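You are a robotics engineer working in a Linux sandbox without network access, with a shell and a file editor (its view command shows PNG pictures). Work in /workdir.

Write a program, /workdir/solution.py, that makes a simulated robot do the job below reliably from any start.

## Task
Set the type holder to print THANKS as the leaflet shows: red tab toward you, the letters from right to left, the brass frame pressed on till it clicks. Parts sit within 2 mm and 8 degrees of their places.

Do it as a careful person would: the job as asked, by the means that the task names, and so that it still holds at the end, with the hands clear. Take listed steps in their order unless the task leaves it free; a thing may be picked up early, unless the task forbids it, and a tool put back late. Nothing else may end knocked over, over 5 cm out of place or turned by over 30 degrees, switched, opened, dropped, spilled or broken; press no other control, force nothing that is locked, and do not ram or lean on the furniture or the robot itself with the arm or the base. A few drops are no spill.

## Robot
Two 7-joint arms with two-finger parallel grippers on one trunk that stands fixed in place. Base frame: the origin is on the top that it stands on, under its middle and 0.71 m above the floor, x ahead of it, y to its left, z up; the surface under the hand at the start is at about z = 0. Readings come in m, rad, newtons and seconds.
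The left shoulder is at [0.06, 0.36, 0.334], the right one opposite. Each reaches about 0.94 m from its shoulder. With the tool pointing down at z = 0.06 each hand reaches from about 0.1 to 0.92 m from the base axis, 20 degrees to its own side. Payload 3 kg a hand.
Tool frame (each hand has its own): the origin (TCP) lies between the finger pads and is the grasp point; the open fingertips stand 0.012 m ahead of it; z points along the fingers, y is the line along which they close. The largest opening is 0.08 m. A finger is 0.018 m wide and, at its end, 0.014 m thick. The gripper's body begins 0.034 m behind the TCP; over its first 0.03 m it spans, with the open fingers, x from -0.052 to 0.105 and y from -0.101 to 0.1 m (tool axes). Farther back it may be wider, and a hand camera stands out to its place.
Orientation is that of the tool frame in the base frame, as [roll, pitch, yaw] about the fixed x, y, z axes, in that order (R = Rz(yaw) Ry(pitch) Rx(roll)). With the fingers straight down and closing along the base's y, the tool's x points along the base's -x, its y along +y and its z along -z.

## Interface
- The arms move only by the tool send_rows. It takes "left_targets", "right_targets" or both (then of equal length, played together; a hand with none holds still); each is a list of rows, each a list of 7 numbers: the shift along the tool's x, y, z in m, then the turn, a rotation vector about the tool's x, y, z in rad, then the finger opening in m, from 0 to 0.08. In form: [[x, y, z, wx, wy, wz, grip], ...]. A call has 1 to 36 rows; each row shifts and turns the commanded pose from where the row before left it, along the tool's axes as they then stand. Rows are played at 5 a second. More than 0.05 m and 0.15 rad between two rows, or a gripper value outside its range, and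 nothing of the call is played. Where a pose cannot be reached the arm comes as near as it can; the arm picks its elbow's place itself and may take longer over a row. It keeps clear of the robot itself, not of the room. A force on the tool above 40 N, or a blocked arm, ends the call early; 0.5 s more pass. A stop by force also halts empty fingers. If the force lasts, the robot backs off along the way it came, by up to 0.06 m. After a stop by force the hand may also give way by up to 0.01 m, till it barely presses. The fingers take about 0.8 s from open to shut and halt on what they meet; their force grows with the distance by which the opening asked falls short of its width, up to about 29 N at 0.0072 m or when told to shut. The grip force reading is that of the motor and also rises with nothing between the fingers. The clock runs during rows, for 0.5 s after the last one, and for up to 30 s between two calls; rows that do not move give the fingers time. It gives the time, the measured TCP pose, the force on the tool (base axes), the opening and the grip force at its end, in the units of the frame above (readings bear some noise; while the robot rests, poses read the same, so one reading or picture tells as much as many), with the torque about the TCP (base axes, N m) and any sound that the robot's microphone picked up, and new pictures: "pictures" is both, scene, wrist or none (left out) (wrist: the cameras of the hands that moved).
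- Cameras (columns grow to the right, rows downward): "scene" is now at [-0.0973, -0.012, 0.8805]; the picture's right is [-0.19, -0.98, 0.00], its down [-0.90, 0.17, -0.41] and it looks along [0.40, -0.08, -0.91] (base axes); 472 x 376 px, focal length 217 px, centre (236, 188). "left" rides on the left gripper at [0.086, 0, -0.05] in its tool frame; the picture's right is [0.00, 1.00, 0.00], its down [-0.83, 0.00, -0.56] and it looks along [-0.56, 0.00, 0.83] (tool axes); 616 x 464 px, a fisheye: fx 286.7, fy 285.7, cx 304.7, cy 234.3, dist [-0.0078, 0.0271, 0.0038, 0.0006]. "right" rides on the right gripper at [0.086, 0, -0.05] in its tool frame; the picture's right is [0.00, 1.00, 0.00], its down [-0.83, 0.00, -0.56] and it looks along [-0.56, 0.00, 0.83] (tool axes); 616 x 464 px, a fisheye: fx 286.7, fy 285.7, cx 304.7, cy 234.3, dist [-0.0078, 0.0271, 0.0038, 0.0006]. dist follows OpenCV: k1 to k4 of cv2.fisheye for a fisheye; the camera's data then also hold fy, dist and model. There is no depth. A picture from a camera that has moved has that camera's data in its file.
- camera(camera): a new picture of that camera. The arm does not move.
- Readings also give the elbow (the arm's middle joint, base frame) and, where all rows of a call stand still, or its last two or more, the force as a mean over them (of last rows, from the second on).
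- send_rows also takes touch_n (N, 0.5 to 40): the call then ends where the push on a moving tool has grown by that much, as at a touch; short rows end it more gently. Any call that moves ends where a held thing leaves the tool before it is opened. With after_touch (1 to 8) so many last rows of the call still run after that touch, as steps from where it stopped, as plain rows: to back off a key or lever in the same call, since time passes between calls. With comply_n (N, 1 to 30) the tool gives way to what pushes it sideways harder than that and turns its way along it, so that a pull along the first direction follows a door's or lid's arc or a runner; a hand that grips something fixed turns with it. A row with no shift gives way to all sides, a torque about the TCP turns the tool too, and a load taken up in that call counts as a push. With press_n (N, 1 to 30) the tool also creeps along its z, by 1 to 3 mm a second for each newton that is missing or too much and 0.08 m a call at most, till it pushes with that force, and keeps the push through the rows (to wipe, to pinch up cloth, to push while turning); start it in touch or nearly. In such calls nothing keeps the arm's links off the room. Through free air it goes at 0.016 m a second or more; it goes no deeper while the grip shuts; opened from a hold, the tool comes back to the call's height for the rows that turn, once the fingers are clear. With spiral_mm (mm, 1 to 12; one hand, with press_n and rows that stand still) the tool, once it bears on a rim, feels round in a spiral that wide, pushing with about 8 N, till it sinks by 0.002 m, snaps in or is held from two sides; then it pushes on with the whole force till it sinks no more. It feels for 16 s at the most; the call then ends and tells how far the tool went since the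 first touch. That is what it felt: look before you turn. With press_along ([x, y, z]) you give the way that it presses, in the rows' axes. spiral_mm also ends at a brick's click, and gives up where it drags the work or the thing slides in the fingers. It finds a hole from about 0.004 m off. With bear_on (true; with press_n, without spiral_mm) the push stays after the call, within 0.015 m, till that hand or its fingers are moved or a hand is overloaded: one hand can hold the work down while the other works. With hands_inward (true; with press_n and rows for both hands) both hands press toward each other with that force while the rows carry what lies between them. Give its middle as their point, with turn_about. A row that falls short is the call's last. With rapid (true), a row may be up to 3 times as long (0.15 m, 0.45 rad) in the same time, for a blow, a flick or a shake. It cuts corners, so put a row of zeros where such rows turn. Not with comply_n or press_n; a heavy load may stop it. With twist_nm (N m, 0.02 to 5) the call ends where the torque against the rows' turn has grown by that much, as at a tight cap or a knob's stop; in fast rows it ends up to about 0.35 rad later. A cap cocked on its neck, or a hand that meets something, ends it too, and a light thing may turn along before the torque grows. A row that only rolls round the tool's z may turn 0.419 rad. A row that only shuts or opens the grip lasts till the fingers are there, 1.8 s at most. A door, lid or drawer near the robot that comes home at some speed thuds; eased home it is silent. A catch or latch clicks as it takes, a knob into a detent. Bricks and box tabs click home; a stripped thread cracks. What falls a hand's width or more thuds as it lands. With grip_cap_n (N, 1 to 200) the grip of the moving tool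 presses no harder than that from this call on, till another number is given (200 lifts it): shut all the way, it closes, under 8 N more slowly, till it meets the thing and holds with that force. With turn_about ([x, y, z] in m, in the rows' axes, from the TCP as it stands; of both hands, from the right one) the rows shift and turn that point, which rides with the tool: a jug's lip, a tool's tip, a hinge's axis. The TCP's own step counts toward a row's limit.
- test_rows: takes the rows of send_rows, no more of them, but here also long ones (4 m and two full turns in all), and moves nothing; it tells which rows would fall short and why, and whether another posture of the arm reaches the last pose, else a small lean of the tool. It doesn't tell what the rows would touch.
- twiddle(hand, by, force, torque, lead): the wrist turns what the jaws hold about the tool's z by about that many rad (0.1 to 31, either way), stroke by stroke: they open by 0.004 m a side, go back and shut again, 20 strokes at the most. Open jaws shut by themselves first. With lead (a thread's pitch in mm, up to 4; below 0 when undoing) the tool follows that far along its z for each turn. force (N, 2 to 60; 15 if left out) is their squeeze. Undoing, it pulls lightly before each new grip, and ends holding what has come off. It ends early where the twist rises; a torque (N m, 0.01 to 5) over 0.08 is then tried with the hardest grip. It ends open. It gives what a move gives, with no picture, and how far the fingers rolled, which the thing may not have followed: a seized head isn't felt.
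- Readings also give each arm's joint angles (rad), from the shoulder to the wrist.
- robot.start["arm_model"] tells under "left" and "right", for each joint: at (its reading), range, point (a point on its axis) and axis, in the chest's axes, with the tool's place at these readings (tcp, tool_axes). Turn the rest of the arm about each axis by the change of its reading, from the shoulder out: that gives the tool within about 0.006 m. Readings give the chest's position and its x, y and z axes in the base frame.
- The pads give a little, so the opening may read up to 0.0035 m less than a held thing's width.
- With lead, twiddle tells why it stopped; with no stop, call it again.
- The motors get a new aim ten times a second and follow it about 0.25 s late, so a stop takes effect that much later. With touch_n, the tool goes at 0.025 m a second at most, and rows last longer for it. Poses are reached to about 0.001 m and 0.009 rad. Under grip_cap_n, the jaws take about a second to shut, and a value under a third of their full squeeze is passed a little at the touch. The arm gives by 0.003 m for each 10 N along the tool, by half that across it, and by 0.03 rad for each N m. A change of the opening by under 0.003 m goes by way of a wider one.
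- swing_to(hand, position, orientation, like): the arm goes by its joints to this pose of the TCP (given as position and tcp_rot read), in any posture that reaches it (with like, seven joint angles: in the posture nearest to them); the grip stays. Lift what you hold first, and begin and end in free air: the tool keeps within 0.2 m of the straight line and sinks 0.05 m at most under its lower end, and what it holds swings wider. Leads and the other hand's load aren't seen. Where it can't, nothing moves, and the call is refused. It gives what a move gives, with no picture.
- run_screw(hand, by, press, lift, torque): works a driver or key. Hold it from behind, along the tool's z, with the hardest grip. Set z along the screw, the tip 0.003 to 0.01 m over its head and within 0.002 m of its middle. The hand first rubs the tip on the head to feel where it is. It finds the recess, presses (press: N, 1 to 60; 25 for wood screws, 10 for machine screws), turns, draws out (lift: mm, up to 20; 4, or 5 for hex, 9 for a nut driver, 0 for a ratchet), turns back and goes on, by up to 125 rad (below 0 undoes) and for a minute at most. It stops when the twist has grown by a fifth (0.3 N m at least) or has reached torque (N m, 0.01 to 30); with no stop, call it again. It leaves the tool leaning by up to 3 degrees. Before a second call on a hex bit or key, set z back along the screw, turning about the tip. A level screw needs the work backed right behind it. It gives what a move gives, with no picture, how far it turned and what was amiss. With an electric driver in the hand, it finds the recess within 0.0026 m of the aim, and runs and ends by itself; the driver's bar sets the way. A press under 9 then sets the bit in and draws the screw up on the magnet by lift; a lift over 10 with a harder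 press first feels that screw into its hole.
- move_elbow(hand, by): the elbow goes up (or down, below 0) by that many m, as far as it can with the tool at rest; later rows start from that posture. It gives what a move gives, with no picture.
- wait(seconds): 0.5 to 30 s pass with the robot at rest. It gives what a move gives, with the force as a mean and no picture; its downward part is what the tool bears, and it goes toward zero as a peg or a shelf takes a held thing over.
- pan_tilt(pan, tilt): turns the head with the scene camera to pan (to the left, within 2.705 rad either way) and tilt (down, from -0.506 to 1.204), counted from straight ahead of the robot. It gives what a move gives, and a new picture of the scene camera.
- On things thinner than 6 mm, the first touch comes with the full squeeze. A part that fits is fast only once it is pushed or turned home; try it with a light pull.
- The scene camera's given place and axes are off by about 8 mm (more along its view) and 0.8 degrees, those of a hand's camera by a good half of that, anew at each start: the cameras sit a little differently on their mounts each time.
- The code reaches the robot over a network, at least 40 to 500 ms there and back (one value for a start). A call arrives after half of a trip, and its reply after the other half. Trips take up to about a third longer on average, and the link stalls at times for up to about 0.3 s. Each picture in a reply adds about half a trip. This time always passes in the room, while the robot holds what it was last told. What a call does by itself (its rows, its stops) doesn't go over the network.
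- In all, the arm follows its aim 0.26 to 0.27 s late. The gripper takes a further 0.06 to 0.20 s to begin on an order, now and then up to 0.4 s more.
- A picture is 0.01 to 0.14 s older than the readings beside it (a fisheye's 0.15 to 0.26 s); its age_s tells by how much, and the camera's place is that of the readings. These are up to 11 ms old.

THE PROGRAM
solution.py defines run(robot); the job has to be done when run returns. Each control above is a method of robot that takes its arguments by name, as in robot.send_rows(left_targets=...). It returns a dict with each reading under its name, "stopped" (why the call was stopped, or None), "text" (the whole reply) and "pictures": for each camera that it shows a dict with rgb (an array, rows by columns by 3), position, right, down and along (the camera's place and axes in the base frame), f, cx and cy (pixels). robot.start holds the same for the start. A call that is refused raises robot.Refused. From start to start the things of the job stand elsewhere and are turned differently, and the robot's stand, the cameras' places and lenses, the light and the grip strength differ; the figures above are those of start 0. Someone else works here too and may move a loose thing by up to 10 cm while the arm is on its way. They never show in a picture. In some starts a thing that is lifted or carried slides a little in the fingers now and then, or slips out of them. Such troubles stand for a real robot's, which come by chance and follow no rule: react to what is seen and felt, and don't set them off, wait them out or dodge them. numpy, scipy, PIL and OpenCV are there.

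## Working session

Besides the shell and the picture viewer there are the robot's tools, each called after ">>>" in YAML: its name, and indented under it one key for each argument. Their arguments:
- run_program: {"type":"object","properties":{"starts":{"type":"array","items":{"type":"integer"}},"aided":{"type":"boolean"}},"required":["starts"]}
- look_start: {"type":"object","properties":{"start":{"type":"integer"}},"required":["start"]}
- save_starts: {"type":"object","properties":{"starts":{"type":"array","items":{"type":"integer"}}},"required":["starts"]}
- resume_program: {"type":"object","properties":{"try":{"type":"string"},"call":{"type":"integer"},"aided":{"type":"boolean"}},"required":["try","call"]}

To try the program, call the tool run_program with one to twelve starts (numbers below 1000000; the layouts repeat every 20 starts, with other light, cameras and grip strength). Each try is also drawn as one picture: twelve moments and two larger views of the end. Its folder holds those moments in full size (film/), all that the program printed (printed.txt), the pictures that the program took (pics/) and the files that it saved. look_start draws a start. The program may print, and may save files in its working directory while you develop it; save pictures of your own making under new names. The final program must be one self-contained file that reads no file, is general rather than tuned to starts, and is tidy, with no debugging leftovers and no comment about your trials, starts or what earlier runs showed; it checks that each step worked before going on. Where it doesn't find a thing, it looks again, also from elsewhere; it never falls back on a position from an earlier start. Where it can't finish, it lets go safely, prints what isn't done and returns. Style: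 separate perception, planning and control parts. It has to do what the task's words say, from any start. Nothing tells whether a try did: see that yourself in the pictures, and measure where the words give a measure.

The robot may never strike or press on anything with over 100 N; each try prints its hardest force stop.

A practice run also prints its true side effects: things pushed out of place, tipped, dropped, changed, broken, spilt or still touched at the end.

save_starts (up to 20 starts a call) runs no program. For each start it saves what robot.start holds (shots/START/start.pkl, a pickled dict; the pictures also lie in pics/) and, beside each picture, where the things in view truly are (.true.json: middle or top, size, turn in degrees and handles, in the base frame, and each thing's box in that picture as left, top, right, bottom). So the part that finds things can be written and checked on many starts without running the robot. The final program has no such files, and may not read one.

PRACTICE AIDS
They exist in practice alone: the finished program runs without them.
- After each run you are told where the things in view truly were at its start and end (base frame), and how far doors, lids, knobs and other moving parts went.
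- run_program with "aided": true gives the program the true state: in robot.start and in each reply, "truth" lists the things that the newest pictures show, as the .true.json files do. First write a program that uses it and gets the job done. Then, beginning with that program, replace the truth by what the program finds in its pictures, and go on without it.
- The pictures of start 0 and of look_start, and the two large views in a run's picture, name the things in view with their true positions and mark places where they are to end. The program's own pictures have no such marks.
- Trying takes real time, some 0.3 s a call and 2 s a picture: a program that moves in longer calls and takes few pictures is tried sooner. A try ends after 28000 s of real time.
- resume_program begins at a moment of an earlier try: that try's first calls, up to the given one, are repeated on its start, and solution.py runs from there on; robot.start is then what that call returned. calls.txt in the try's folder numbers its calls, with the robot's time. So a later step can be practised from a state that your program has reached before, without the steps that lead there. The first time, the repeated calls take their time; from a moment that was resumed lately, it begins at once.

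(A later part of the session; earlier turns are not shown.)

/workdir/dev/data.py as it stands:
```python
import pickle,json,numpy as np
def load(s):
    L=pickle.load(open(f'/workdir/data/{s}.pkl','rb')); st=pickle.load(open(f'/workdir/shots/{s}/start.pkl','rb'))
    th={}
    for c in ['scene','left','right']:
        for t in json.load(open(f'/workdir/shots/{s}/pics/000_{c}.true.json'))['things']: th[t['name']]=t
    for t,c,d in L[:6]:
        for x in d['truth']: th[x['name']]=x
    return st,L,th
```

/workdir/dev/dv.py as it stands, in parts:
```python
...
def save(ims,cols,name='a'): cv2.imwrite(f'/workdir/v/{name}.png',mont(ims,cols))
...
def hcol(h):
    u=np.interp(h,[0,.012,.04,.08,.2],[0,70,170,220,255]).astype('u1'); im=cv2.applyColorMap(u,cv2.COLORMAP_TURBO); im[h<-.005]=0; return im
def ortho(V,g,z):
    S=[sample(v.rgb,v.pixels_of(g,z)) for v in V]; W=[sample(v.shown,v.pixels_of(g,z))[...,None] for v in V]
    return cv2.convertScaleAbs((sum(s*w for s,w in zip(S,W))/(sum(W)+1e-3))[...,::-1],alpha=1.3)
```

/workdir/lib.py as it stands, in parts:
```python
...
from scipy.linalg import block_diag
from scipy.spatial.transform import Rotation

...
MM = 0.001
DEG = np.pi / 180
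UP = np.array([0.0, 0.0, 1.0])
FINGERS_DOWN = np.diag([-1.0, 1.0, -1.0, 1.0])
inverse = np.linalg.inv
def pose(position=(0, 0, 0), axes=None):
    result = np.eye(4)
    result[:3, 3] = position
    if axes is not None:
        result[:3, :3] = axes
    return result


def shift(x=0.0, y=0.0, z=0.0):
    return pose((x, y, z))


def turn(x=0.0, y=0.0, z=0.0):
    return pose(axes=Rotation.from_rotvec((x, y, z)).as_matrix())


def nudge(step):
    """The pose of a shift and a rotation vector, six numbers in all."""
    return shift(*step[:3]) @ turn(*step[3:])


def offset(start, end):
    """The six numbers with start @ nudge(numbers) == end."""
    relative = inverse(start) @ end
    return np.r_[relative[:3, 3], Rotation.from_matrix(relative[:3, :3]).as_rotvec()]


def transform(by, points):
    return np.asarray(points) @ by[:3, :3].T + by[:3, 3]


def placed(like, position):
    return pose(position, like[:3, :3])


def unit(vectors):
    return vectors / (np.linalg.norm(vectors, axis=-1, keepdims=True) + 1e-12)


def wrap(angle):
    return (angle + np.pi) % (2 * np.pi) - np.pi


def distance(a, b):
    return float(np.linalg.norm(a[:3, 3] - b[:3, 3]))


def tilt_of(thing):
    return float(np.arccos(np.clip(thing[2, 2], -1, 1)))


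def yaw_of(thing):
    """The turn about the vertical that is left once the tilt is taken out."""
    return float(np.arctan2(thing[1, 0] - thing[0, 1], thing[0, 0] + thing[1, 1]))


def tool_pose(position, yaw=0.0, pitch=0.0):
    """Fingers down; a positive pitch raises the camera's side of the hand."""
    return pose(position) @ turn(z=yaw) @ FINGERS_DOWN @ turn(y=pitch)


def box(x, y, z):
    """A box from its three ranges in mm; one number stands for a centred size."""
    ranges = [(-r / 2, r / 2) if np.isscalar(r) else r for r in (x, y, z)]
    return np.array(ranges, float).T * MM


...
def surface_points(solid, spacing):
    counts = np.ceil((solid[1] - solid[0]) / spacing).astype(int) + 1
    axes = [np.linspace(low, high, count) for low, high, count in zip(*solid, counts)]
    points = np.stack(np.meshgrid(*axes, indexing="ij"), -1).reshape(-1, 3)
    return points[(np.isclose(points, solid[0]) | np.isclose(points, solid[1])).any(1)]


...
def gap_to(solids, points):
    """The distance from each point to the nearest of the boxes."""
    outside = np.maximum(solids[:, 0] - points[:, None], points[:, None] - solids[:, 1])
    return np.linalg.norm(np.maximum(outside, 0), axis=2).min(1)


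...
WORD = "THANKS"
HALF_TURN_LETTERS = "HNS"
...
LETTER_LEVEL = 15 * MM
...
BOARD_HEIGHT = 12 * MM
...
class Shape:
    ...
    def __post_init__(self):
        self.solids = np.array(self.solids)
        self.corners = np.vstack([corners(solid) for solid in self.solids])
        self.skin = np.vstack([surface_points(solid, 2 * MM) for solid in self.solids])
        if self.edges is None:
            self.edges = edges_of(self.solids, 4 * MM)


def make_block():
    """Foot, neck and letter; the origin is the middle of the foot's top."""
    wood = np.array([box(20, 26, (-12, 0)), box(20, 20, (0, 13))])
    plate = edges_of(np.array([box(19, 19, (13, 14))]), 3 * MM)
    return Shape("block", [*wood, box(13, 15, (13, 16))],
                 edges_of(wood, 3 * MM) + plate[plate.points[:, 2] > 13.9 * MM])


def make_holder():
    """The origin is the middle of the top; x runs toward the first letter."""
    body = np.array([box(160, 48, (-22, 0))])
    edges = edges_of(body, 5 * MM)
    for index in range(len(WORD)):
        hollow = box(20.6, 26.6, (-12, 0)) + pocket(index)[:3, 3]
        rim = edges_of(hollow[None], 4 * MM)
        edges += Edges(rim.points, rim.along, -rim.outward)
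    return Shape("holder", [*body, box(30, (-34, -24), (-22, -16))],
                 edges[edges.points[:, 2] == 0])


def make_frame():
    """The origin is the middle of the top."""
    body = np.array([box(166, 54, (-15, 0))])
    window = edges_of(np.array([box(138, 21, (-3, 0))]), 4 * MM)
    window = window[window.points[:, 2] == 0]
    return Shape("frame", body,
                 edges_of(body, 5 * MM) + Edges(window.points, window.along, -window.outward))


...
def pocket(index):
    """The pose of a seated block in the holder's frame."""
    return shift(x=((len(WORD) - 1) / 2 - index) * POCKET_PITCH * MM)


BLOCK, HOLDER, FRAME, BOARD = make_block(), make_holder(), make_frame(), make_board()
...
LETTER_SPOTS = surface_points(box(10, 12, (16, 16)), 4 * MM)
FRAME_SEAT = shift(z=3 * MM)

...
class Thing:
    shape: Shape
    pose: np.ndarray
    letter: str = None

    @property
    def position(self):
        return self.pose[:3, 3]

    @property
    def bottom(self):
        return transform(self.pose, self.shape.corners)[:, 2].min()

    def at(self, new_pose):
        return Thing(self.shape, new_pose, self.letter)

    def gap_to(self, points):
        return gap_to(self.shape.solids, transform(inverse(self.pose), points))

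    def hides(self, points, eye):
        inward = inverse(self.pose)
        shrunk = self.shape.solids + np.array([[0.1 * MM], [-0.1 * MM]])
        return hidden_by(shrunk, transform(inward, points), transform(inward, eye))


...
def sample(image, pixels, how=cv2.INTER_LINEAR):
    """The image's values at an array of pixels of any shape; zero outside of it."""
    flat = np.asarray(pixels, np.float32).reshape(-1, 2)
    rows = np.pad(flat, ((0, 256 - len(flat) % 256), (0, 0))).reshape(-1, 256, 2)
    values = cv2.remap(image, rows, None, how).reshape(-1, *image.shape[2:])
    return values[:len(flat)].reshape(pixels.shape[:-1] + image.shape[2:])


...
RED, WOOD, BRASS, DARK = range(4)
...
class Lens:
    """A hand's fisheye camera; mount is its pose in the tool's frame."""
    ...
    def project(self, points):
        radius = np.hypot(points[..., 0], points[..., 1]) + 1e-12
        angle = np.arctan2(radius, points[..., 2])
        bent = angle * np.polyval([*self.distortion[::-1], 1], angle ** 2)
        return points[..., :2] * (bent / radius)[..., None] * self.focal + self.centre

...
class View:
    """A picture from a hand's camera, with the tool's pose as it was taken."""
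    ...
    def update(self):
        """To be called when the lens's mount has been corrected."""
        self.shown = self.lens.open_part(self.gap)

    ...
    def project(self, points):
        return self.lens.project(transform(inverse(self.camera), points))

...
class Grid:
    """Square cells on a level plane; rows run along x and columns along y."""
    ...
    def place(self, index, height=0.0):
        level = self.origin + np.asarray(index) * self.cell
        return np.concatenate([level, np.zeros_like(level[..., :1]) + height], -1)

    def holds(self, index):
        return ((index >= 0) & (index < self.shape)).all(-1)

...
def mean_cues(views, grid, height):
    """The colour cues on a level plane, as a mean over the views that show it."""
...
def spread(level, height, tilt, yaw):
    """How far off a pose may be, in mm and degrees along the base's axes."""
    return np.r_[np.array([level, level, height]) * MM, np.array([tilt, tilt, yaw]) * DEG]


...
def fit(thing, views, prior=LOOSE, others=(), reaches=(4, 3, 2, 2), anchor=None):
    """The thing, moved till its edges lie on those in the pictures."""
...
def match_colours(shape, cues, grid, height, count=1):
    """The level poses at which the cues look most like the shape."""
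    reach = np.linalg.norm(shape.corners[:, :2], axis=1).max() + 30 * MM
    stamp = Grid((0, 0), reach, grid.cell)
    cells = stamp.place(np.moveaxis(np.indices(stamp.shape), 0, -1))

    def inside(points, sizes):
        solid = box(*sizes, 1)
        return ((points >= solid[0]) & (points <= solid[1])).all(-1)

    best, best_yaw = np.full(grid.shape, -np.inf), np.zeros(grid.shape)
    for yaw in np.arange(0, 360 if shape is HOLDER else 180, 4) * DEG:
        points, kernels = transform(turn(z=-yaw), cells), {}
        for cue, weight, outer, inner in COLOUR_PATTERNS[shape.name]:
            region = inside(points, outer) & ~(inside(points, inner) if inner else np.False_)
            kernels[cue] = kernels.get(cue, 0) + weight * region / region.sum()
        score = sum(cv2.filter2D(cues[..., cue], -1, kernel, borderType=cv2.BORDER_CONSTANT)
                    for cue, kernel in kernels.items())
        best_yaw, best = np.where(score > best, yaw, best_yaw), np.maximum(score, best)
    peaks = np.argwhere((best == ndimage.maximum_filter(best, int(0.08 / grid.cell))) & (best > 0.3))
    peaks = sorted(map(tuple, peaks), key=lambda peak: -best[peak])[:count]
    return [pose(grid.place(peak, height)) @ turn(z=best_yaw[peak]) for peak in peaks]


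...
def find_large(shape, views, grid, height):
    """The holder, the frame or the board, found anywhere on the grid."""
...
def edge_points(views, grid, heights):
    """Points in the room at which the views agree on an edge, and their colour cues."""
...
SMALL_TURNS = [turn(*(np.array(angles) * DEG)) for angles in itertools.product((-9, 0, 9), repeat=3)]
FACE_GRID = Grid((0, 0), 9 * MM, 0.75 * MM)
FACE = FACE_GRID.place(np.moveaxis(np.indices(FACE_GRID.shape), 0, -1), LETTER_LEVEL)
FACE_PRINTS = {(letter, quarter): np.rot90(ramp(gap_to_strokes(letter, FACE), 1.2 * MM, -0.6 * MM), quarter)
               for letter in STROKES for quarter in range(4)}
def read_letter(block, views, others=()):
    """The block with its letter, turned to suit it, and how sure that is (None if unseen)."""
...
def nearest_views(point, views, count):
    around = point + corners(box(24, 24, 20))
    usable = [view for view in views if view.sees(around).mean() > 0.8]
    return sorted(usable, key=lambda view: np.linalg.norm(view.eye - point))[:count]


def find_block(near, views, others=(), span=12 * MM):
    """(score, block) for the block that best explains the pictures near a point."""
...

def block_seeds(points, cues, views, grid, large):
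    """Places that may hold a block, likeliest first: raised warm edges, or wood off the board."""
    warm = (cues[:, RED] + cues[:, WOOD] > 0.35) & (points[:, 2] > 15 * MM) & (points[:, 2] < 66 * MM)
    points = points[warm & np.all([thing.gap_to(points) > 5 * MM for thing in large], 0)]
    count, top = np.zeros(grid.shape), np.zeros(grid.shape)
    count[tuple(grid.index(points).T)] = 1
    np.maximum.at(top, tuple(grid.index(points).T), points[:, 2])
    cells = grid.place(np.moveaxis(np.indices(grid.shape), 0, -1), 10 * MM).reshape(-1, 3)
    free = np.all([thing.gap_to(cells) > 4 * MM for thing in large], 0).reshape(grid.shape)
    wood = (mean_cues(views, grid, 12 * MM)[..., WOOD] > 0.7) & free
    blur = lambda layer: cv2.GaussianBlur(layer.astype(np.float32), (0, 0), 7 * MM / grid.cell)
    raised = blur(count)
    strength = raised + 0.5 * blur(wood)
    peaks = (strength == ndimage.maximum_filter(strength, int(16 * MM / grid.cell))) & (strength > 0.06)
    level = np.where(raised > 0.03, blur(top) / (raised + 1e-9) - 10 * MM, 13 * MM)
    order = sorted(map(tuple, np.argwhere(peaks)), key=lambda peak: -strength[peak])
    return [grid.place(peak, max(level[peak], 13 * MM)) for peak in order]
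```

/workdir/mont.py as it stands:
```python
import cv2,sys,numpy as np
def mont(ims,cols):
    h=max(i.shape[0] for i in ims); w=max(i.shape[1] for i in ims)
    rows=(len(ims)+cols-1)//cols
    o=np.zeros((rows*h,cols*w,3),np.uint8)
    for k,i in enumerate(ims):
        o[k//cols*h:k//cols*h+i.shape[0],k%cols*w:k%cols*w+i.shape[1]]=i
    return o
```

```bash
cd /workdir && python - <<'E'
s=open('src/b_models.py').read()
s=s.replace("box(166, 54, (-15, 0))","box(166, 54, (-14.5, 0))").replace("box(138, 21, (-3, 0))","box(138.8, 21.8, (-2.5, 0))").replace("FRAME_SEAT = shift(z=3 * MM)","FRAME_SEAT = shift(z=2.5 * MM)")
s=s.replace("box(20.6, 26.6, (-12, 0))","box(20.7, 26.8, (-12, 0))")
s=s.replace("surface_points(solid, 2 * MM) for solid in self.solids","surface_points(solid, 1.4 * MM) for solid in self.solids")
s=s.replace('''    wood = np.array([box(20, 26, (-12, 0)), box(20, 20, (0, 13))])
''','''    wood = np.array([box(19.8, 25.8, (-12, -0.4)), box(19.8, 19.8, (-0.4, 13.1))])
''')
s=s.replace('''    def at(self, new_pose):''','''    @property
    def skin(self):
        return transform(self.pose, self.shape.skin)

    def at(self, new_pose):''')
open('src/b_models.py','w').write(s)
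s=open('src/c_views.py').read()
s=s.replace('''    def holds(self, index):''','''    def cells(self, height=0.0):
        return self.place(np.moveaxis(np.indices(self.shape), 0, -1), height)

    def highest(self, points):
        """The height of the highest of the points in each cell."""
        heights, index = np.zeros(self.shape, np.float32), self.index(points)
        inside = self.holds(index)
        np.maximum.at(heights, tuple(index[inside].T), points[inside, 2])
        return heights

    def read(self, layer, points):
        return layer[tuple(np.clip(self.index(points), 0, np.array(self.shape) - 1).T)]

    def grown(self, layer, radius):
        size = 2 * int(round(radius / self.cell)) + 1
        shape = cv2.MORPH_RECT if size <= 3 else cv2.MORPH_ELLIPSE
        return cv2.dilate(layer, cv2.getStructuringElement(shape, (size, size)))

    def holds(self, index):''')
open('src/c_views.py','w').write(s)
s=open('src/e_search.py').read()
s=s.replace('''    stamp = Grid((0, 0), reach, grid.cell)
    cells = stamp.place(np.moveaxis(np.indices(stamp.shape), 0, -1))
''','''    cells = Grid((0, 0), reach, grid.cell).cells()
''')
open('src/e_search.py','w').write(s)
s=open('src/g_blocks.py').read()
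s=s.replace('''FACE_GRID = Grid((0, 0), 9 * MM, 0.75 * MM)
FACE = FACE_GRID.place(np.moveaxis(np.indices(FACE_GRID.shape), 0, -1), LETTER_LEVEL)
''','''FACE = Grid((0, 0), 9 * MM, 0.75 * MM).cells(LETTER_LEVEL)
''').replace("FACE_GRID.shape","FACE.shape[:2]")
a=s.index("def block_seeds")
s=s[:a]+'''def block_seeds(points, cues, views, grid, taken):
    """Places that may hold a block, likeliest first: raised warm edges, or wood off the board.

    taken holds the heights of what is known already.
    """
    warm = (cues[:, RED] + cues[:, WOOD] > 0.35) & (points[:, 2] > 15 * MM) & (points[:, 2] < 70 * MM)
    top = grid.highest(points[warm])
    wood = (mean_cues(views, grid, 12 * MM)[..., WOOD] > 0.7) & (grid.grown(taken, 4 * MM) == 0)
    raised, heights, wood = (cv2.GaussianBlur(layer.astype(np.float32), (0, 0), 7 * MM / grid.cell)
                             for layer in (top > 0, top, wood))
    strength = raised + 0.5 * wood
    peaks = (strength == ndimage.maximum_filter(strength, int(16 * MM / grid.cell))) & (strength > 0.06)
    level = np.where(raised > 0.03, heights / (raised + 1e-9) - 10 * MM, 0)
    order = sorted(map(tuple, np.argwhere(peaks)), key=lambda peak: -strength[peak])
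    return [grid.place(peak, max(level[peak], 13 * MM)) for peak in order]


'''
open('src/g_blocks.py','w').write(s)
E
cat > src/h_scene.py <<'E'
# =============================================================================
# Perception: the whole scene
# =============================================================================
LEAFLET_WIDTH, LEAFLET_HEIGHT = 0.43, 0.28
LEAST_CLUTTER = 10 * MM


class Trouble(Exception):
    """A step did not go as planned; the scene has to be looked at afresh."""


@dataclass
class Scene:
    """What stands where. A thing that a hand holds is not part of it."""

    grid: Grid
    clutter: np.ndarray
    board: Thing
    holder: Thing
    frame: Thing
    blocks: list = field(default_factory=list)
    filled: set = field(default_factory=set)

    @property
    def seated(self):
        return [Thing(BLOCK, self.holder.pose @ pocket(index), WORD[index]) for index in self.filled]

    def things(self, *without):
        loose = [thing for thing in (self.board, self.holder, self.frame, *self.blocks)
                 if thing is not None and thing not in without]
        return loose + (self.seated if self.holder in loose else [])

    def near(self, thing, reach=0.12):
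        """The other things that may hide a part of it."""
        return [other for other in self.things(thing, self.board)
                if other.gap_to(thing.position[None])[0] < reach]

    def remove(self, thing):
        self.blocks = [block for block in self.blocks if block is not thing]
        self.frame = None if thing is self.frame else self.frame


def seat_error(thing, seat, half_turn):
    """The largest distance of a corner from where it is when the thing is seated."""
    turns = (0, np.pi) if half_turn else (0,)
    here = transform(thing.pose, thing.shape.corners)
    return min(np.linalg.norm(transform(seat @ turn(z=angle), thing.shape.corners) - here, axis=1).max()
               for angle in turns)


def is_seated(block, holder, index):
    return (block.letter == WORD[index] and
            seat_error(block, holder.pose @ pocket(index), block.letter in HALF_TURN_LETTERS) < 2.5 * MM)


def frame_is_on(frame, holder):
    return seat_error(frame, holder.pose @ FRAME_SEAT, True) < 2 * MM


def levelled(thing):
    """The thing without a tilt that is only noise."""
    if tilt_of(thing.pose) > 2 * DEG:
        return thing
    return thing.at(pose(thing.position) @ turn(z=yaw_of(thing.pose)))


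def leaflet_heights(points, grid, board):
    """The heights of the leaning leaflet, from the plane that most high points lie on."""
    heights = np.zeros(grid.shape, np.float32)
    points = points[(points[:, 2] > 20 * MM) & (board.gap_to(points * (1, 1, 0)) > 30 * MM)]
    best = np.zeros(0, bool)
    for picks in np.random.default_rng(0).integers(len(points) or 1, size=(300 * (len(points) > 0), 3)):
        normal = unit(np.cross(*(points[picks[1:]] - points[picks[0]])))
        if 0.1 < abs(normal[2]) < 0.8:
            best = max(best, np.abs((points - points[picks[0]]) @ normal) < 2.5 * MM, key=np.sum)
    if best.sum() < 600:
        return heights
    middle = points[best].mean(0)
    normal = np.linalg.svd(points[best] - middle, full_matrices=False)[2][2]
    along = unit(np.cross(normal, UP))
    along *= np.sign((middle - board.position) @ along)
    near_end = np.percentile((points[best] - middle) @ along, 0.5) - 25 * MM
    cells = grid.cells() - middle
    beside = (cells @ along > near_end) & (cells @ along < near_end + LEAFLET_WIDTH + 0.03)
    return np.clip(10 * MM - cells @ normal / normal[2], 0, LEAFLET_HEIGHT).astype(np.float32) * beside


def unexplained(points, things):
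    """Whether each point lies neither at one of the things nor right over the holder or frame."""
    apart = np.ones(len(points), bool)
    for thing in things:
        apart &= thing.gap_to(points) > 4.5 * MM
    return apart


def clutter_heights(points, grid):
    """A height map from stray edge points; what stands high is taken to widen downward."""
    company = cKDTree(points).query_ball_point(points, 5 * MM, return_length=True)
    points = points[company >= np.where(points[:, 2] > 20 * MM, 22, 8)]
    heights = grid.highest(np.c_[points[:, :2], np.maximum(points[:, 2] + MM, LEAST_CLUTTER)])
    cone = np.where(heights > 40 * MM, heights, 0)
    for _ in range(int(0.05 / grid.cell)):
        cone = np.maximum(cone, grid.grown(cone, grid.cell) - 2.2 * grid.cell)
    return np.maximum(heights, cone)


def is_plausible(block, others):
    """It neither floats nor sinks into something else."""
    skin = block.skin
    solid = [other for other in others if other.shape is not HOLDER or tilt_of(block.pose) > 20 * DEG]
    sunk = any(np.mean(other.gap_to(skin) == 0) > 0.25 for other in solid)
    borne = block.bottom < 15 * MM or any(other.gap_to(skin).min() < 3 * MM for other in others)
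    return borne and not sunk and block.bottom > -4 * MM


def pocket_block(holder, index, views, others):
    """The block that stands in a pocket, if one does."""
    guess = Thing(BLOCK, holder.pose @ pocket(index))
    views = nearest_views(transform(guess.pose, LETTER_LEVEL * UP), views, 4)
    block, _ = read_letter(guess, views, others)
    if block.letter is None:
        return None
    return fit(block, views, spread(2, 3, 3, 3), others, (3, 2, 2))


def read_scene(views, grid, board):
    """Everything on the table, from views all over it."""
    coarse = Grid(grid.cells().mean((0, 1)), np.array(grid.shape) * grid.cell / 2, 3 * MM)
    frame = find_large(FRAME, views, coarse, 27 * MM)
    holder = find_large(HOLDER, views, coarse, 34 * MM)
    if frame and frame.bottom > 16 * MM and not (holder and distance(holder.pose, frame.pose) > 0.03):
        holder = holder_under(frame, views)
    if not (frame and holder):
        raise Trouble("the holder or the frame is not to be seen")
    scene = Scene(grid, None, board, levelled(holder), frame)
    for index in range(len(WORD)):
        block = pocket_block(scene.holder, index, views, scene.things(board))
        if block and is_seated(block, scene.holder, index):
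            scene.filled.add(index)

    points, cues = edge_points(views, grid, np.r_[-6:54:2, 54:130:3] * MM)
    leaflet = leaflet_heights(points, grid, board)
    stray = (grid.read(grid.grown(leaflet, 6 * MM), points) == 0) & unexplained(points, scene.things())
    taken = np.maximum(leaflet, grid.highest(np.vstack([thing.skin for thing in scene.things()])))
    for seed in block_seeds(points[stray], cues[stray], views, grid, taken)[:16]:
        if board.gap_to(seed[None])[0] < 0.2 and all(block.gap_to(seed[None])[0] > 6 * MM
                                                     for block in scene.blocks):
            score, block = find_block(seed, views, scene.things(board))
            if score > 0.42 and is_plausible(block, scene.things()):
                scene.blocks.append(block)
    points = points[stray & unexplained(points, scene.blocks) & (points[:, 2] > -3 * MM)]
    scene.clutter = np.maximum(leaflet, clutter_heights(points, grid))
    return scene


def holder_under(frame, views):
    """The holder that the frame lies on, told by its red tab."""
    guesses = [Thing(HOLDER, levelled(frame).pose @ inverse(FRAME_SEAT) @ turn(z=angle)) for angle in (0, np.pi)]
    tab = surface_points(box(20, (-32, -29), (-16, -16)), 2 * MM)

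    def redness(holder):
        return sum(sample(view.cues, view.project(transform(holder.pose, tab)))[:, RED].mean() for view in views)

    holder = max(guesses, key=redness)
    holder.pose[2, 3] = 22 * MM + BOARD_HEIGHT * (frame.bottom > 20 * MM)
    return holder


E
sed -i 's/^from scipy.spatial.transform/from scipy.spatial import cKDTree\nfrom scipy.spatial.transform/' src/a_geometry.py
cat > src/k_control.py <<'E'
# =============================================================================
# Control: one arm
# =============================================================================
FULL_OPENING = 0.08
MOST_ROWS = 36


class Arm:
    """Moves a hand through poses given in the base frame, and takes its pictures."""

    def __init__(self, robot, side):
        self.robot, self.side = robot, side
        self.reach = Reach(robot.start, side)
        self.read(robot.start)
        self.aim, self.opening = self.tool, FULL_OPENING
        self.held = self.lens = None

    def read(self, reply):
        self.reply = reply
        self.tool = pose(reply[f"{self.side}_position"],
                         Rotation.from_euler("xyz", reply[f"{self.side}_tcp_rot"]).as_matrix())
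        self.gap = reply[f"{self.side}_finger_gap"]

    def rows(self, poses, step, angle):
        """Rows through the poses, with a still row at each corner."""
        rows, last = [], self.aim
        for target in poses:
            rows += [[0.0] * 6] * bool(rows)
            for stage in self.reach.stages(last, target, step, angle):
                rows.append(offset(last, stage).tolist())
                last = stage
        return [row + [float(self.opening)] for row in rows]

    def send(self, rows, **options):
        self.read(self.robot.send_rows(**{f"{self.side}_targets": rows}, **options))
        for row in rows:
            self.aim = self.aim @ nudge(row[:6])
        miss = offset(self.aim, self.tool)
        astray = np.linalg.norm(miss[:3]) > 5 * MM or np.linalg.norm(miss[3:]) > 2 * DEG
        if self.reply["stopped"] or "press_n" in options or astray:
            self.aim = self.tool
        return self.reply["stopped"] or (astray and "press_n" not in options and "out of reach")

    def still(self, count):
        return [[0.0] * 6 + [float(self.opening)]] * count

    def move(self, *poses, step=0.04, rest=0, **options):
        """Go through the poses; Trouble if the hand is stopped on the way."""
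        rows = self.rows(poses, step, 0.13) + self.still(rest)
        for first in range(0, len(rows), MOST_ROWS):
            stopped = self.send(rows[first:first + MOST_ROWS], **options)
            if stopped:
                raise Trouble(f"the {self.side} hand was stopped: {stopped}")

    def can_follow(self, poses):
        rows = self.rows(poses, 0.2, 0.8)
        rows = [row for row in rows if any(row[:6])] or rows
        try:
            reply = self.robot.test_rows(**{f"{self.side}_targets": rows})
        except self.robot.Refused:
            return False
        return "fall short" not in reply["text"]

    def look(self, *poses):
        """Go through the poses, come to rest and take a picture."""
        if poses:
            self.move(*poses)
        self.send(self.still(2), pictures="wrist")
        picture = self.reply["pictures"][self.side]
        self.lens = self.lens or Lens(picture, self.tool)
        return View(self.lens, picture["rgb"], self.tool, self.gap)

    def grip(self, opening):
        self.opening = min(opening, FULL_OPENING)
        self.send(self.still(2))

    def settle(self, target, tolerance, tries=3):
        """Correct the aim till the hand's reading is at the target."""
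        for _ in range(tries):
            miss = offset(self.tool, target)
            if np.linalg.norm(miss[:3]) < tolerance and np.linalg.norm(miss[3:]) < 0.5 * DEG:
                break
            self.move(self.aim @ nudge(miss))

    def feel_toward(self, target, force, step):
        """Go slowly to the target; whether something was touched before."""
        return bool(self.send(self.rows([target], step, 0.05)[:MOST_ROWS], touch_n=force))


E
cat > src/i_reach.py <<'E'
# =============================================================================
# Planning: where an arm can go
# =============================================================================
class Reach:
    """A rough model of an arm's reach, for ranking poses and for turning the right way round."""

    WRIST_BACK, WRIST_ASIDE = 0.207, 0.088

    def __init__(self, start, side):
        chest = pose(start["chest position"], np.transpose(start["chest axes"]))
        self.shoulder = transform(chest, start["arm_model"][side]["point"][1])
        self.outward = 1 if side == "left" else -1

    def easy_yaw(self, tool):
        """The hand's yaw at this place with the last joint in the middle of its range."""
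        way = tool[:2, 3] - self.shoulder[:2]
        return np.arctan2(way[1], way[0]) - self.outward * 45 * DEG

    def yaw(self, tool):
        easy = self.easy_yaw(tool)
        return easy + wrap(yaw_of(tool @ FINGERS_DOWN) - easy)

    def strain(self, tool):
        """0 for an easy pose, 1 at the end of the arm's reach."""
        back = transform(tool, (0, 0, -self.WRIST_BACK))
        inward = (self.shoulder - back) * (1, 1, 0)
        wrist = back + self.WRIST_ASIDE * unit(inward - tool[:3, 2] * (inward @ tool[:3, 2]))
        span = np.linalg.norm(wrist - self.shoulder)
        twist = abs(self.yaw(tool) - self.easy_yaw(tool)) / DEG
        return max(0, (0.3 - span) / 0.08, (span - 0.62) / 0.08, (twist - 115) / 40)

    def stages(self, start, end, step, angle):
        """Poses on the straight way to the end, the last one included."""
        yaws = np.array([self.yaw(start), self.yaw(end)])
        tilts = np.array([offset(turn(z=yaw), tool @ FINGERS_DOWN)[3:] for yaw, tool in zip(yaws, (start, end))])
        turning = np.hypot(yaws[1] - yaws[0], np.linalg.norm(tilts[1] - tilts[0]))
        count = int(np.ceil(max(distance(start, end) / step, turning / angle, 1)))
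        shares = [np.array([1 - share, share]) for share in np.arange(1, count + 1) / count]
        return [pose(share @ (start[:3, 3], end[:3, 3])) @ turn(z=share @ yaws)
                @ turn(*share @ tilts) @ FINGERS_DOWN for share in shares]

    def parking(self):
        return tool_pose((self.shoulder[0] + 0.34, self.shoulder[1] + self.outward * 0.12, 0.42))


def camera_at(lens_mount, eye, yaw, pitch):
    """The tool pose that puts the camera at the eye."""
    tool = tool_pose((0, 0, 0), yaw, pitch)
    return placed(tool, eye - transform(tool, lens_mount[:3, 3]))


def aimed_at(lens_mount, target, yaw, pitch, away):
    """The tool pose from which the camera looks straight at the target."""
    along = (tool_pose((0, 0, 0), yaw, pitch) @ lens_mount)[:3, 2]
    return camera_at(lens_mount, target - away * along, yaw, pitch)


E
cat > src/m_survey.py <<'E'
# =============================================================================
# The job: looking round
# =============================================================================
# Camera places for a survey: ahead of and outward from the board's middle, height, and pitch.
SURVEY_PLACES = [(-0.04, 0.19, 0.31, 22), (0.11, 0.19, 0.31, 20), (0.15, 0.055, 0.32, 18),
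                 (0.04, 0.07, 0.31, 28), (-0.07, 0.05, 0.28, 18)]
TRAVEL_HEIGHT = 0.38


class Surveyor:
    """Takes the pictures from which the whole scene is read."""

    def __init__(self, arms):
        self.arms = arms
        self.board = None

    def park(self, arm):
        """Raise the hand clear of everything and take it out of the way."""
        parking = arm.reach.parking()
        if distance(arm.tool, parking) > 0.02:
            raised = placed(arm.aim, [*arm.aim[:2, 3], max(arm.aim[2, 3], TRAVEL_HEIGHT)])
            arm.move(raised, parking)

    def find_board(self):
        """Look from high up, from one place after another, till the board is seen."""
        for arm, (ahead, aside) in itertools.product(self.arms, [(0.36, 0.05), (0.36, 0.3), (0.55, 0.15)]):
            view = arm.look(tool_pose((ahead, aside * arm.reach.outward, 0.42), pitch=25 * DEG))
            grid = Grid(view.eye, 0.5, 5 * MM)
            found = match_colours(BOARD, mean_cues([view], grid, BOARD_HEIGHT), grid, BOARD_HEIGHT)
            self.park(arm)
            if found:
                return Thing(BOARD, found[0])
        raise Trouble("the board is not to be seen")

    def overview(self, arm, jitter):
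        middle, views = self.board.position * (1, 1, 0), []
        for ahead, aside, height, pitch in SURVEY_PLACES:
            eye = middle + (ahead, aside * arm.reach.outward, height) + jitter
            tool = camera_at(arm.lens.mount, eye, 0, pitch * DEG)
            if not views:
                arm.move(placed(tool, [*tool[:2, 3], TRAVEL_HEIGHT]))
            views.append(arm.look(tool))
        return views

    def calibrate(self, arm, views):
        """Add views of the holder from other sides and correct the camera's mount by them."""
        grid = Grid(self.board.position, 0.3, 3 * MM)
        found = match_colours(HOLDER, mean_cues(views, grid, 32 * MM), grid, 34 * MM)
        if not found:
            raise Trouble("the holder is not to be seen")
        holder = Thing(HOLDER, found[0])
        for yaws in ((20, 40), (80, 100), (140, 160)):
            poses = [aimed_at(arm.lens.mount, holder.position, -arm.reach.outward * yaw * DEG, pitch * DEG, 0.22)
                     for yaw in yaws for pitch in (15, 25, 35, 45)]
            tool = min(poses, key=arm.reach.strain)
            if arm.can_follow([tool]):
                views.append(arm.look(tool))
        calibrate(arm.lens, holder, views)

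    def survey(self, jitter=(0, 0, 0)):
        for arm in self.arms:
            self.park(arm)
            arm.lens = arm.lens or arm.look().lens
        self.board = self.board or self.find_board()
        views = []
        for arm in self.arms:
            own = self.overview(arm, jitter)
            if not arm.lens.calibrated:
                self.calibrate(arm, own)
            self.park(arm)
            views += own
        self.board = find_large(BOARD, views, Grid(self.board.position, 0.3, 4 * MM), BOARD_HEIGHT)
        if self.board is None:
            raise Trouble("the board is not to be seen")
        near, far = 0.09, self.board.position[0] + 0.38
        grid = Grid(((near + far) / 2, self.board.position[1]), ((far - near) / 2, 0.37), 1.5 * MM)
        return read_scene(views, grid, self.board)


E
cat > dev/hook_survey.py <<'E'
import pickle
def run(robot):
    arms=[Arm(robot,s) for s in ('right','left')]
    def grab(views,grid,board):
        pickle.dump(dict(views=[(0 if v.lens is arms[0].lens else 1,v.rgb.astype('u1'),v.tool,v.gap) for v in views],lens=[vars(a.lens) for a in arms],board=board.pose,truth=TR),open('sv.pkl','wb'))
        print(len(views),[np.round(offset(a.lens.given_mount,a.lens.mount)[:3]*1e3,1).tolist() for a in arms],arms[0].reply['time_s'])
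    TR={}; rd=Arm.read
    def read(self,reply):
        rd(self,reply)
        for t in reply.get('truth') or []: TR[t['name']]=t
    Arm.read=read
    globals()['read_scene']=grab
    Surveyor(arms).survey()
E
./build.sh; cat lib.py dev/hook_survey.py > solution.py; python -c "
import solution,pickle; st=pickle.load(open('shots/0/start.pkl','rb')); print(list(st['pictures']), st['chest axes'], solution.Reach(st,'left').shoulder, st['arm_model']['left']['range'][6], st['arm_model']['left']['axis'][6])
for s in range(20):
    st=pickle.load(open(f'shots/{s}/start.pkl','rb')); print(list(st['pictures']), st['left_finger_gap'],st['right_finger_gap'],st['left_position'],st['right_position'])"
```

```text
['scene', 'right', 'left'] [[1.0, 0.0, 0.0], [0.0, 1.0, 0.0], [0.0, 0.0, 1.0]] [0.0601 0.36   0.3341] [-3.64774, 2.07694] [-0.0001, 0.0, 1.0]
['scene', 'right', 'left'] 0.0799 0.0801 [0.5888, 0.0502, 0.2772] [0.4429, -0.3045, 0.3321]
['scene', 'right', 'left'] 0.08 0.0799 [0.5388, 0.2567, 0.3597] [0.6453, -0.2599, 0.3528]
['scene', 'right', 'left'] 0.0797 0.08 [0.4989, 0.2438, 0.2993] [0.6611, -0.1867, 0.2585]
['scene', 'right', 'left'] 0.0802 0.0799 [0.6157, 0.1286, 0.2923] [0.5358, -0.2531, 0.2989]
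['scene', 'right', 'left'] 0.08 0.0799 [0.6469, 0.1809, 0.2638] [0.5226, -0.2005, 0.2805]
['scene', 'right', 'left'] 0.0798 0.0804 [0.4853, 0.4279, 0.2781] [0.624, 0.0208, 0.354]
['scene', 'right', 'left'] 0.0798 0.0797 [0.5412, 0.1708, 0.2926] [0.4959, -0.3004, 0.2543]
['scene', 'right', 'left'] 0.08 0.08 [0.5398, 0.2589, 0.3509] [0.5548, -0.2213, 0.2698]
['scene', 'right', 'left'] 0.08 0.0802 [0.5317, 0.2112, 0.281] [0.519, -0.2139, 0.254]
['scene', 'right', 'left'] 0.0799 0.08 [0.6287, 0.2777, 0.26] [0.4937, -0.2852, 0.3612]
['scene', 'right', 'left'] 0.0801 0.0802 [0.6485, 0.1751, 0.2589] [0.4449, -0.3399, 0.3301]
['scene', 'right', 'left'] 0.0801 0.0802 [0.501, 0.2496, 0.2636] [0.5697, -0.2688, 0.283]
['scene', 'right', 'left'] 0.0799 0.0799 [0.5777, 0.1732, 0.3373] [0.556, -0.3232, 0.359]
['scene', 'right', 'left'] 0.08 0.0799 [0.457, 0.3948, 0.3495] [0.5561, -0.0656, 0.3491]
['scene', 'right', 'left'] 0.0801 0.0801 [0.5901, 0.3724, 0.2979] [0.5436, -0.1905, 0.348]
['scene', 'right', 'left'] 0.08 0.0801 [0.5396, 0.0879, 0.3294] [0.4601, -0.4018, 0.3494]
['scene', 'right', 'left'] 0.0798 0.0802 [0.555, 0.0734, 0.2617] [0.4869, -0.4329, 0.3463]
['scene', 'right', 'left'] 0.0801 0.0799 [0.5213, 0.2111, 0.3019] [0.4765, -0.2818, 0.2618]
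['scene', 'right', 'left'] 0.0799 0.0803 [0.49, 0.2461, 0.3267] [0.4831, -0.2387, 0.2642]
['scene', 'right', 'left'] 0.08 0.08 [0.5367, 0.3029, 0.3432] [0.5696, -0.2415, 0.2653]
```

>>> run_program:
  starts: [3,13]
  aided: true

```text
start 3: the program ran to its end; ended at 100 s after 49 calls; force stops 0; side effects: none; picture: runs/013_start3/film.png
truly, at the start (base frame, m): type holder middle [0.254, -0.125, 0.023], turned -94.0 degrees; letter t block middle [0.354, -0.192, 0.014], turned -112.0 degrees; letter h block middle [0.405, -0.197, 0.01], turned 65.0 degrees; letter a block middle [0.155, -0.09, 0.026], turned 24.0 degrees; letter n block middle [0.375, 0.131, 0.014], turned -64.0 degrees; letter k block middle [0.378, -0.145, 0.026], turned 177.0 degrees; letter s block middle [0.363, 0.086, 0.026], turned 90.0 degrees; brass frame middle [0.183, 0.026, 0.02], turned 1.0 degrees; stamp leaflet middle [0.571, 0.069, 0.133], turned -89.0 degrees; flask lid middle [0.717, -0.188, 0.147], turned -90.0 degrees; vacuum flask middle [0.717, -0.188, 0.073], turned -90.0 degrees; phone stand middle [0.402, -0.273, 0.037], turned -114.0 degrees; remote control middle [0.679, -0.242, 0.007], turned -99.0 degrees; frosted glass bowl middle [0.693, -0.37, 0.021], turned -90.0 degrees; olive gel pen cap middle [0.401, 0.112, 0.004], turned 87.0 degrees; letter l block middle [0.393, -0.07, 0.026], turned -90.0 degrees
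truly, at the end (base frame, m): type holder middle [0.254, -0.125, 0.023], turned -94.0 degrees; letter t block middle [0.354, -0.192, 0.014], turned -112.0 degrees; letter h block middle [0.405, -0.197, 0.01], turned 65.0 degrees; letter a block middle [0.155, -0.09, 0.026], turned 24.0 degrees; letter n block middle [0.375, 0.131, 0.014], turned -64.0 degrees; letter k block middle [0.378, -0.145, 0.026], turned 177.0 degrees; letter s block middle [0.363, 0.086, 0.026], turned 90.0 degrees; brass frame middle [0.183, 0.026, 0.02], turned 1.0 degrees; pen holder middle [0.427, 0.525, 0.051], turned -84.0 degrees; aqua click pen middle [0.35, 0.456, 0.005], turned -104.0 degrees; black brush pen middle [0.323, 0.434, 0.005], turned -98.0 degrees; black double marker middle [0.317, 0.422, 0.005], turned -99.0 degrees; thick black marker middle [0.282, 0.453, 0.008], turned -97.0 degrees; peach gel pen middle [0.296, 0.415, 0.005], turned -99.0 degrees; black sign pen middle [0.307, 0.389, 0.005], turned -99.0 degrees; grey twin-tip pen middle [0.287, 0.406, 0.004], turned -100.0 degrees
16 [[2.1, 5.4, -3.4], [0.4, 3.4, -0.8]] 60.1

start 13: the program ran to its end; ended at 81 s after 49 calls; force stops 0; side effects: none; picture: runs/013_start13/film.png
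truly, at the start (base frame, m): type holder middle [0.313, 0.086, 0.023], turned -92.0 degrees; letter t block middle [0.403, 0.155, 0.026], turned -2.0 degrees; letter h block middle [0.395, 0.243, 0.012], turned 14.0 degrees; letter a block middle [0.504, 0.277, 0.014], turned 175.0 degrees; letter n block middle [0.46, 0.295, 0.012], turned 162.0 degrees; letter k block middle [0.513, -0.01, 0.018], turned -119.0 degrees; letter s block middle [0.392, -0.016, 0.026], turned 81.0 degrees; brass frame middle [0.241, 0.088, 0.02], turned -92.0 degrees; flask lid middle [0.767, -0.038, 0.147], turned -90.0 degrees; stamp leaflet middle [0.652, 0.292, 0.133], turned -87.0 degrees; phone stand middle [0.452, -0.123, 0.037], turned -114.0 degrees; long grey twin marker cap middle [0.363, 0.427, 0.012], turned -88.0 degrees; vacuum flask middle [0.767, -0.038, 0.073], turned -90.0 degrees; sketching pencil guard middle [0.373, 0.409, 0.004], turned -90.0 degrees; blue gel pen cap middle [0.35, 0.415, 0.009], turned -89.0 degrees; plain twin-tip pen cap middle [0.372, 0.362, 0.004], turned -142.0 degrees
truly, at the end (base frame, m): type holder middle [0.313, 0.086, 0.023], turned -92.0 degrees; letter t block middle [0.403, 0.155, 0.026], turned -2.0 degrees; letter h block middle [0.395, 0.243, 0.012], turned 14.0 degrees; letter a block middle [0.504, 0.277, 0.014], turned 175.0 degrees; letter n block middle [0.46, 0.295, 0.012], turned 162.0 degrees; letter k block middle [0.513, -0.01, 0.018], turned -119.0 degrees; letter s block middle [0.392, -0.016, 0.026], turned 81.0 degrees; brass frame middle [0.241, 0.088, 0.02], turned -92.0 degrees; long grey twin marker cap middle [0.363, 0.427, 0.012], turned -88.0 degrees; blue gel pen cap middle [0.35, 0.415, 0.009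], turned -89.0 degrees; white gel pen cap middle [0.34, 0.456, 0.004], turned -90.0 degrees; grey twin marker middle [0.324, 0.426, 0.011], turned -88.0 degrees; black sign pen middle [0.357, 0.539, 0.005], turned -99.0 degrees; sketching pencil guard middle [0.373, 0.409, 0.004], turned -90.0 degrees; red gel pen cap middle [0.348, 0.422, 0.004], turned -88.0 degrees; long fine liner cap middle [0.361, 0.4, 0.005], turned -90.0 degrees
16 [[-3.3, 3.6, 5.9], [3.5, 3.0, 8.3]] 50.1
```

```bash
cd /workdir && cat >> dev/dv.py <<'E'
import glob,os
def sv(s):
    f=f'/workdir/data/sv{s}.pkl'
    if not os.path.exists(f): os.system(f"cp {sorted(glob.glob(f'/workdir/runs/*_start{s}/sv.pkl'))[-1]} {f}")
    d=pickle.load(open(f,'rb')); lenses=[]
    for l in d['lens']:
        o=Lens.__new__(Lens); o.__dict__.update(l); lenses.append(o)
    return [View(lenses[k],rgb,tool,gap) for k,rgb,tool,gap in d['views']],Thing(BOARD,d['board']),d['truth']
def pack(sc): return dict(grid=sc.grid,clutter=sc.clutter,board=sc.board.pose,holder=sc.holder.pose,frame=sc.frame.pose,blocks=[(b.pose,b.letter) for b in sc.blocks],filled=sc.filled)
def unpack(d): return Scene(d['grid'],d['clutter'],Thing(BOARD,d['board']),Thing(HOLDER,d['holder']),Thing(FRAME,d['frame']),[Thing(BLOCK,p,l) for p,l in d['blocks']],set(d['filled']))
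def scene_of(s): return unpack(pickle.load(open(f'/workdir/data/scene{s}.pkl','rb')))
def draw_scene(sc,k=1.0):
    h=np.maximum(sc.clutter,sc.grid.highest(np.vstack([t.skin for t in sc.things()]))); h=np.where(h>0,h,-1)
    return cv2.resize(hcol(h)[::-1,::-1],None,fx=k,fy=k,interpolation=0)
E
cat > dev/t6.py <<'E'
from dv import *
for s in map(int,sys.argv[1:]):
    V,B,th=sv(s); t0=time.time()
    near, far = 0.09, B.position[0] + 0.38
    g = Grid(((near + far) / 2, B.position[1]), ((far - near) / 2, 0.37), 1.5 * MM)
    sc=read_scene(V,g,B); line=[]; used=[]
    for n in 'thanksel':
        t=th.get(f'letter {n} block')
        if not t: continue
        b=min(sc.blocks,key=lambda x:np.linalg.norm(x.position-t['centre'])); e=np.linalg.norm(transform(b.pose,[0,0,.002])-t['centre'])*1e3; used.append(b)
        yaw=np.degrees(np.arctan2(b.pose[1,0],b.pose[0,0]))-t['yaw']; per=180 if n in 'hns' else 360; yaw=(yaw+per/2)%per-per/2
        bad=e>1.6 or abs(tilt_of(b.pose)/DEG-t['tilt'])>3 or (b.letter or '').lower()!=n or (t['tilt']<5 and abs(yaw)>2)
        if bad: line.append(f"{n}[{b.letter} e{e:.1f} t{tilt_of(b.pose)/DEG:.0f}/{t['tilt']}"+(f" y{yaw:.0f}]" if t['tilt']<5 else ']'))
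    print(s,len(V),' '.join(line),'extra',[(b.position.round(3).tolist(),b.letter) for b in sc.blocks if b not in used],'Hz %.1f'%(sc.holder.position[2]*1e3),'t%.0f'%(time.time()-t0),flush=True)
    pickle.dump(pack(sc),open(f'/workdir/data/scene{s}.pkl','wb'))
E
cd dev; (python t6.py 3 & python t6.py 13; wait); python -c "
from dv import *
ims=[]
for s in (3,13):
    V,B,th=sv(s); sc=scene_of(s); ims+=[cv2.resize(ortho(V,sc.grid,.012)[::-1,::-1],None,fx=1.6,fy=1.6),draw_scene(sc,1.6)]
save(ims,2)"
```

```text
13 16 h[None e0.8 t102/103] n[None e0.6 t103/103] extra [] Hz 33.3 t112
3 16 h[None e0.4 t91/90] a[A e1.0 t6/0 y-0] extra [] Hz 34.1 t118
```

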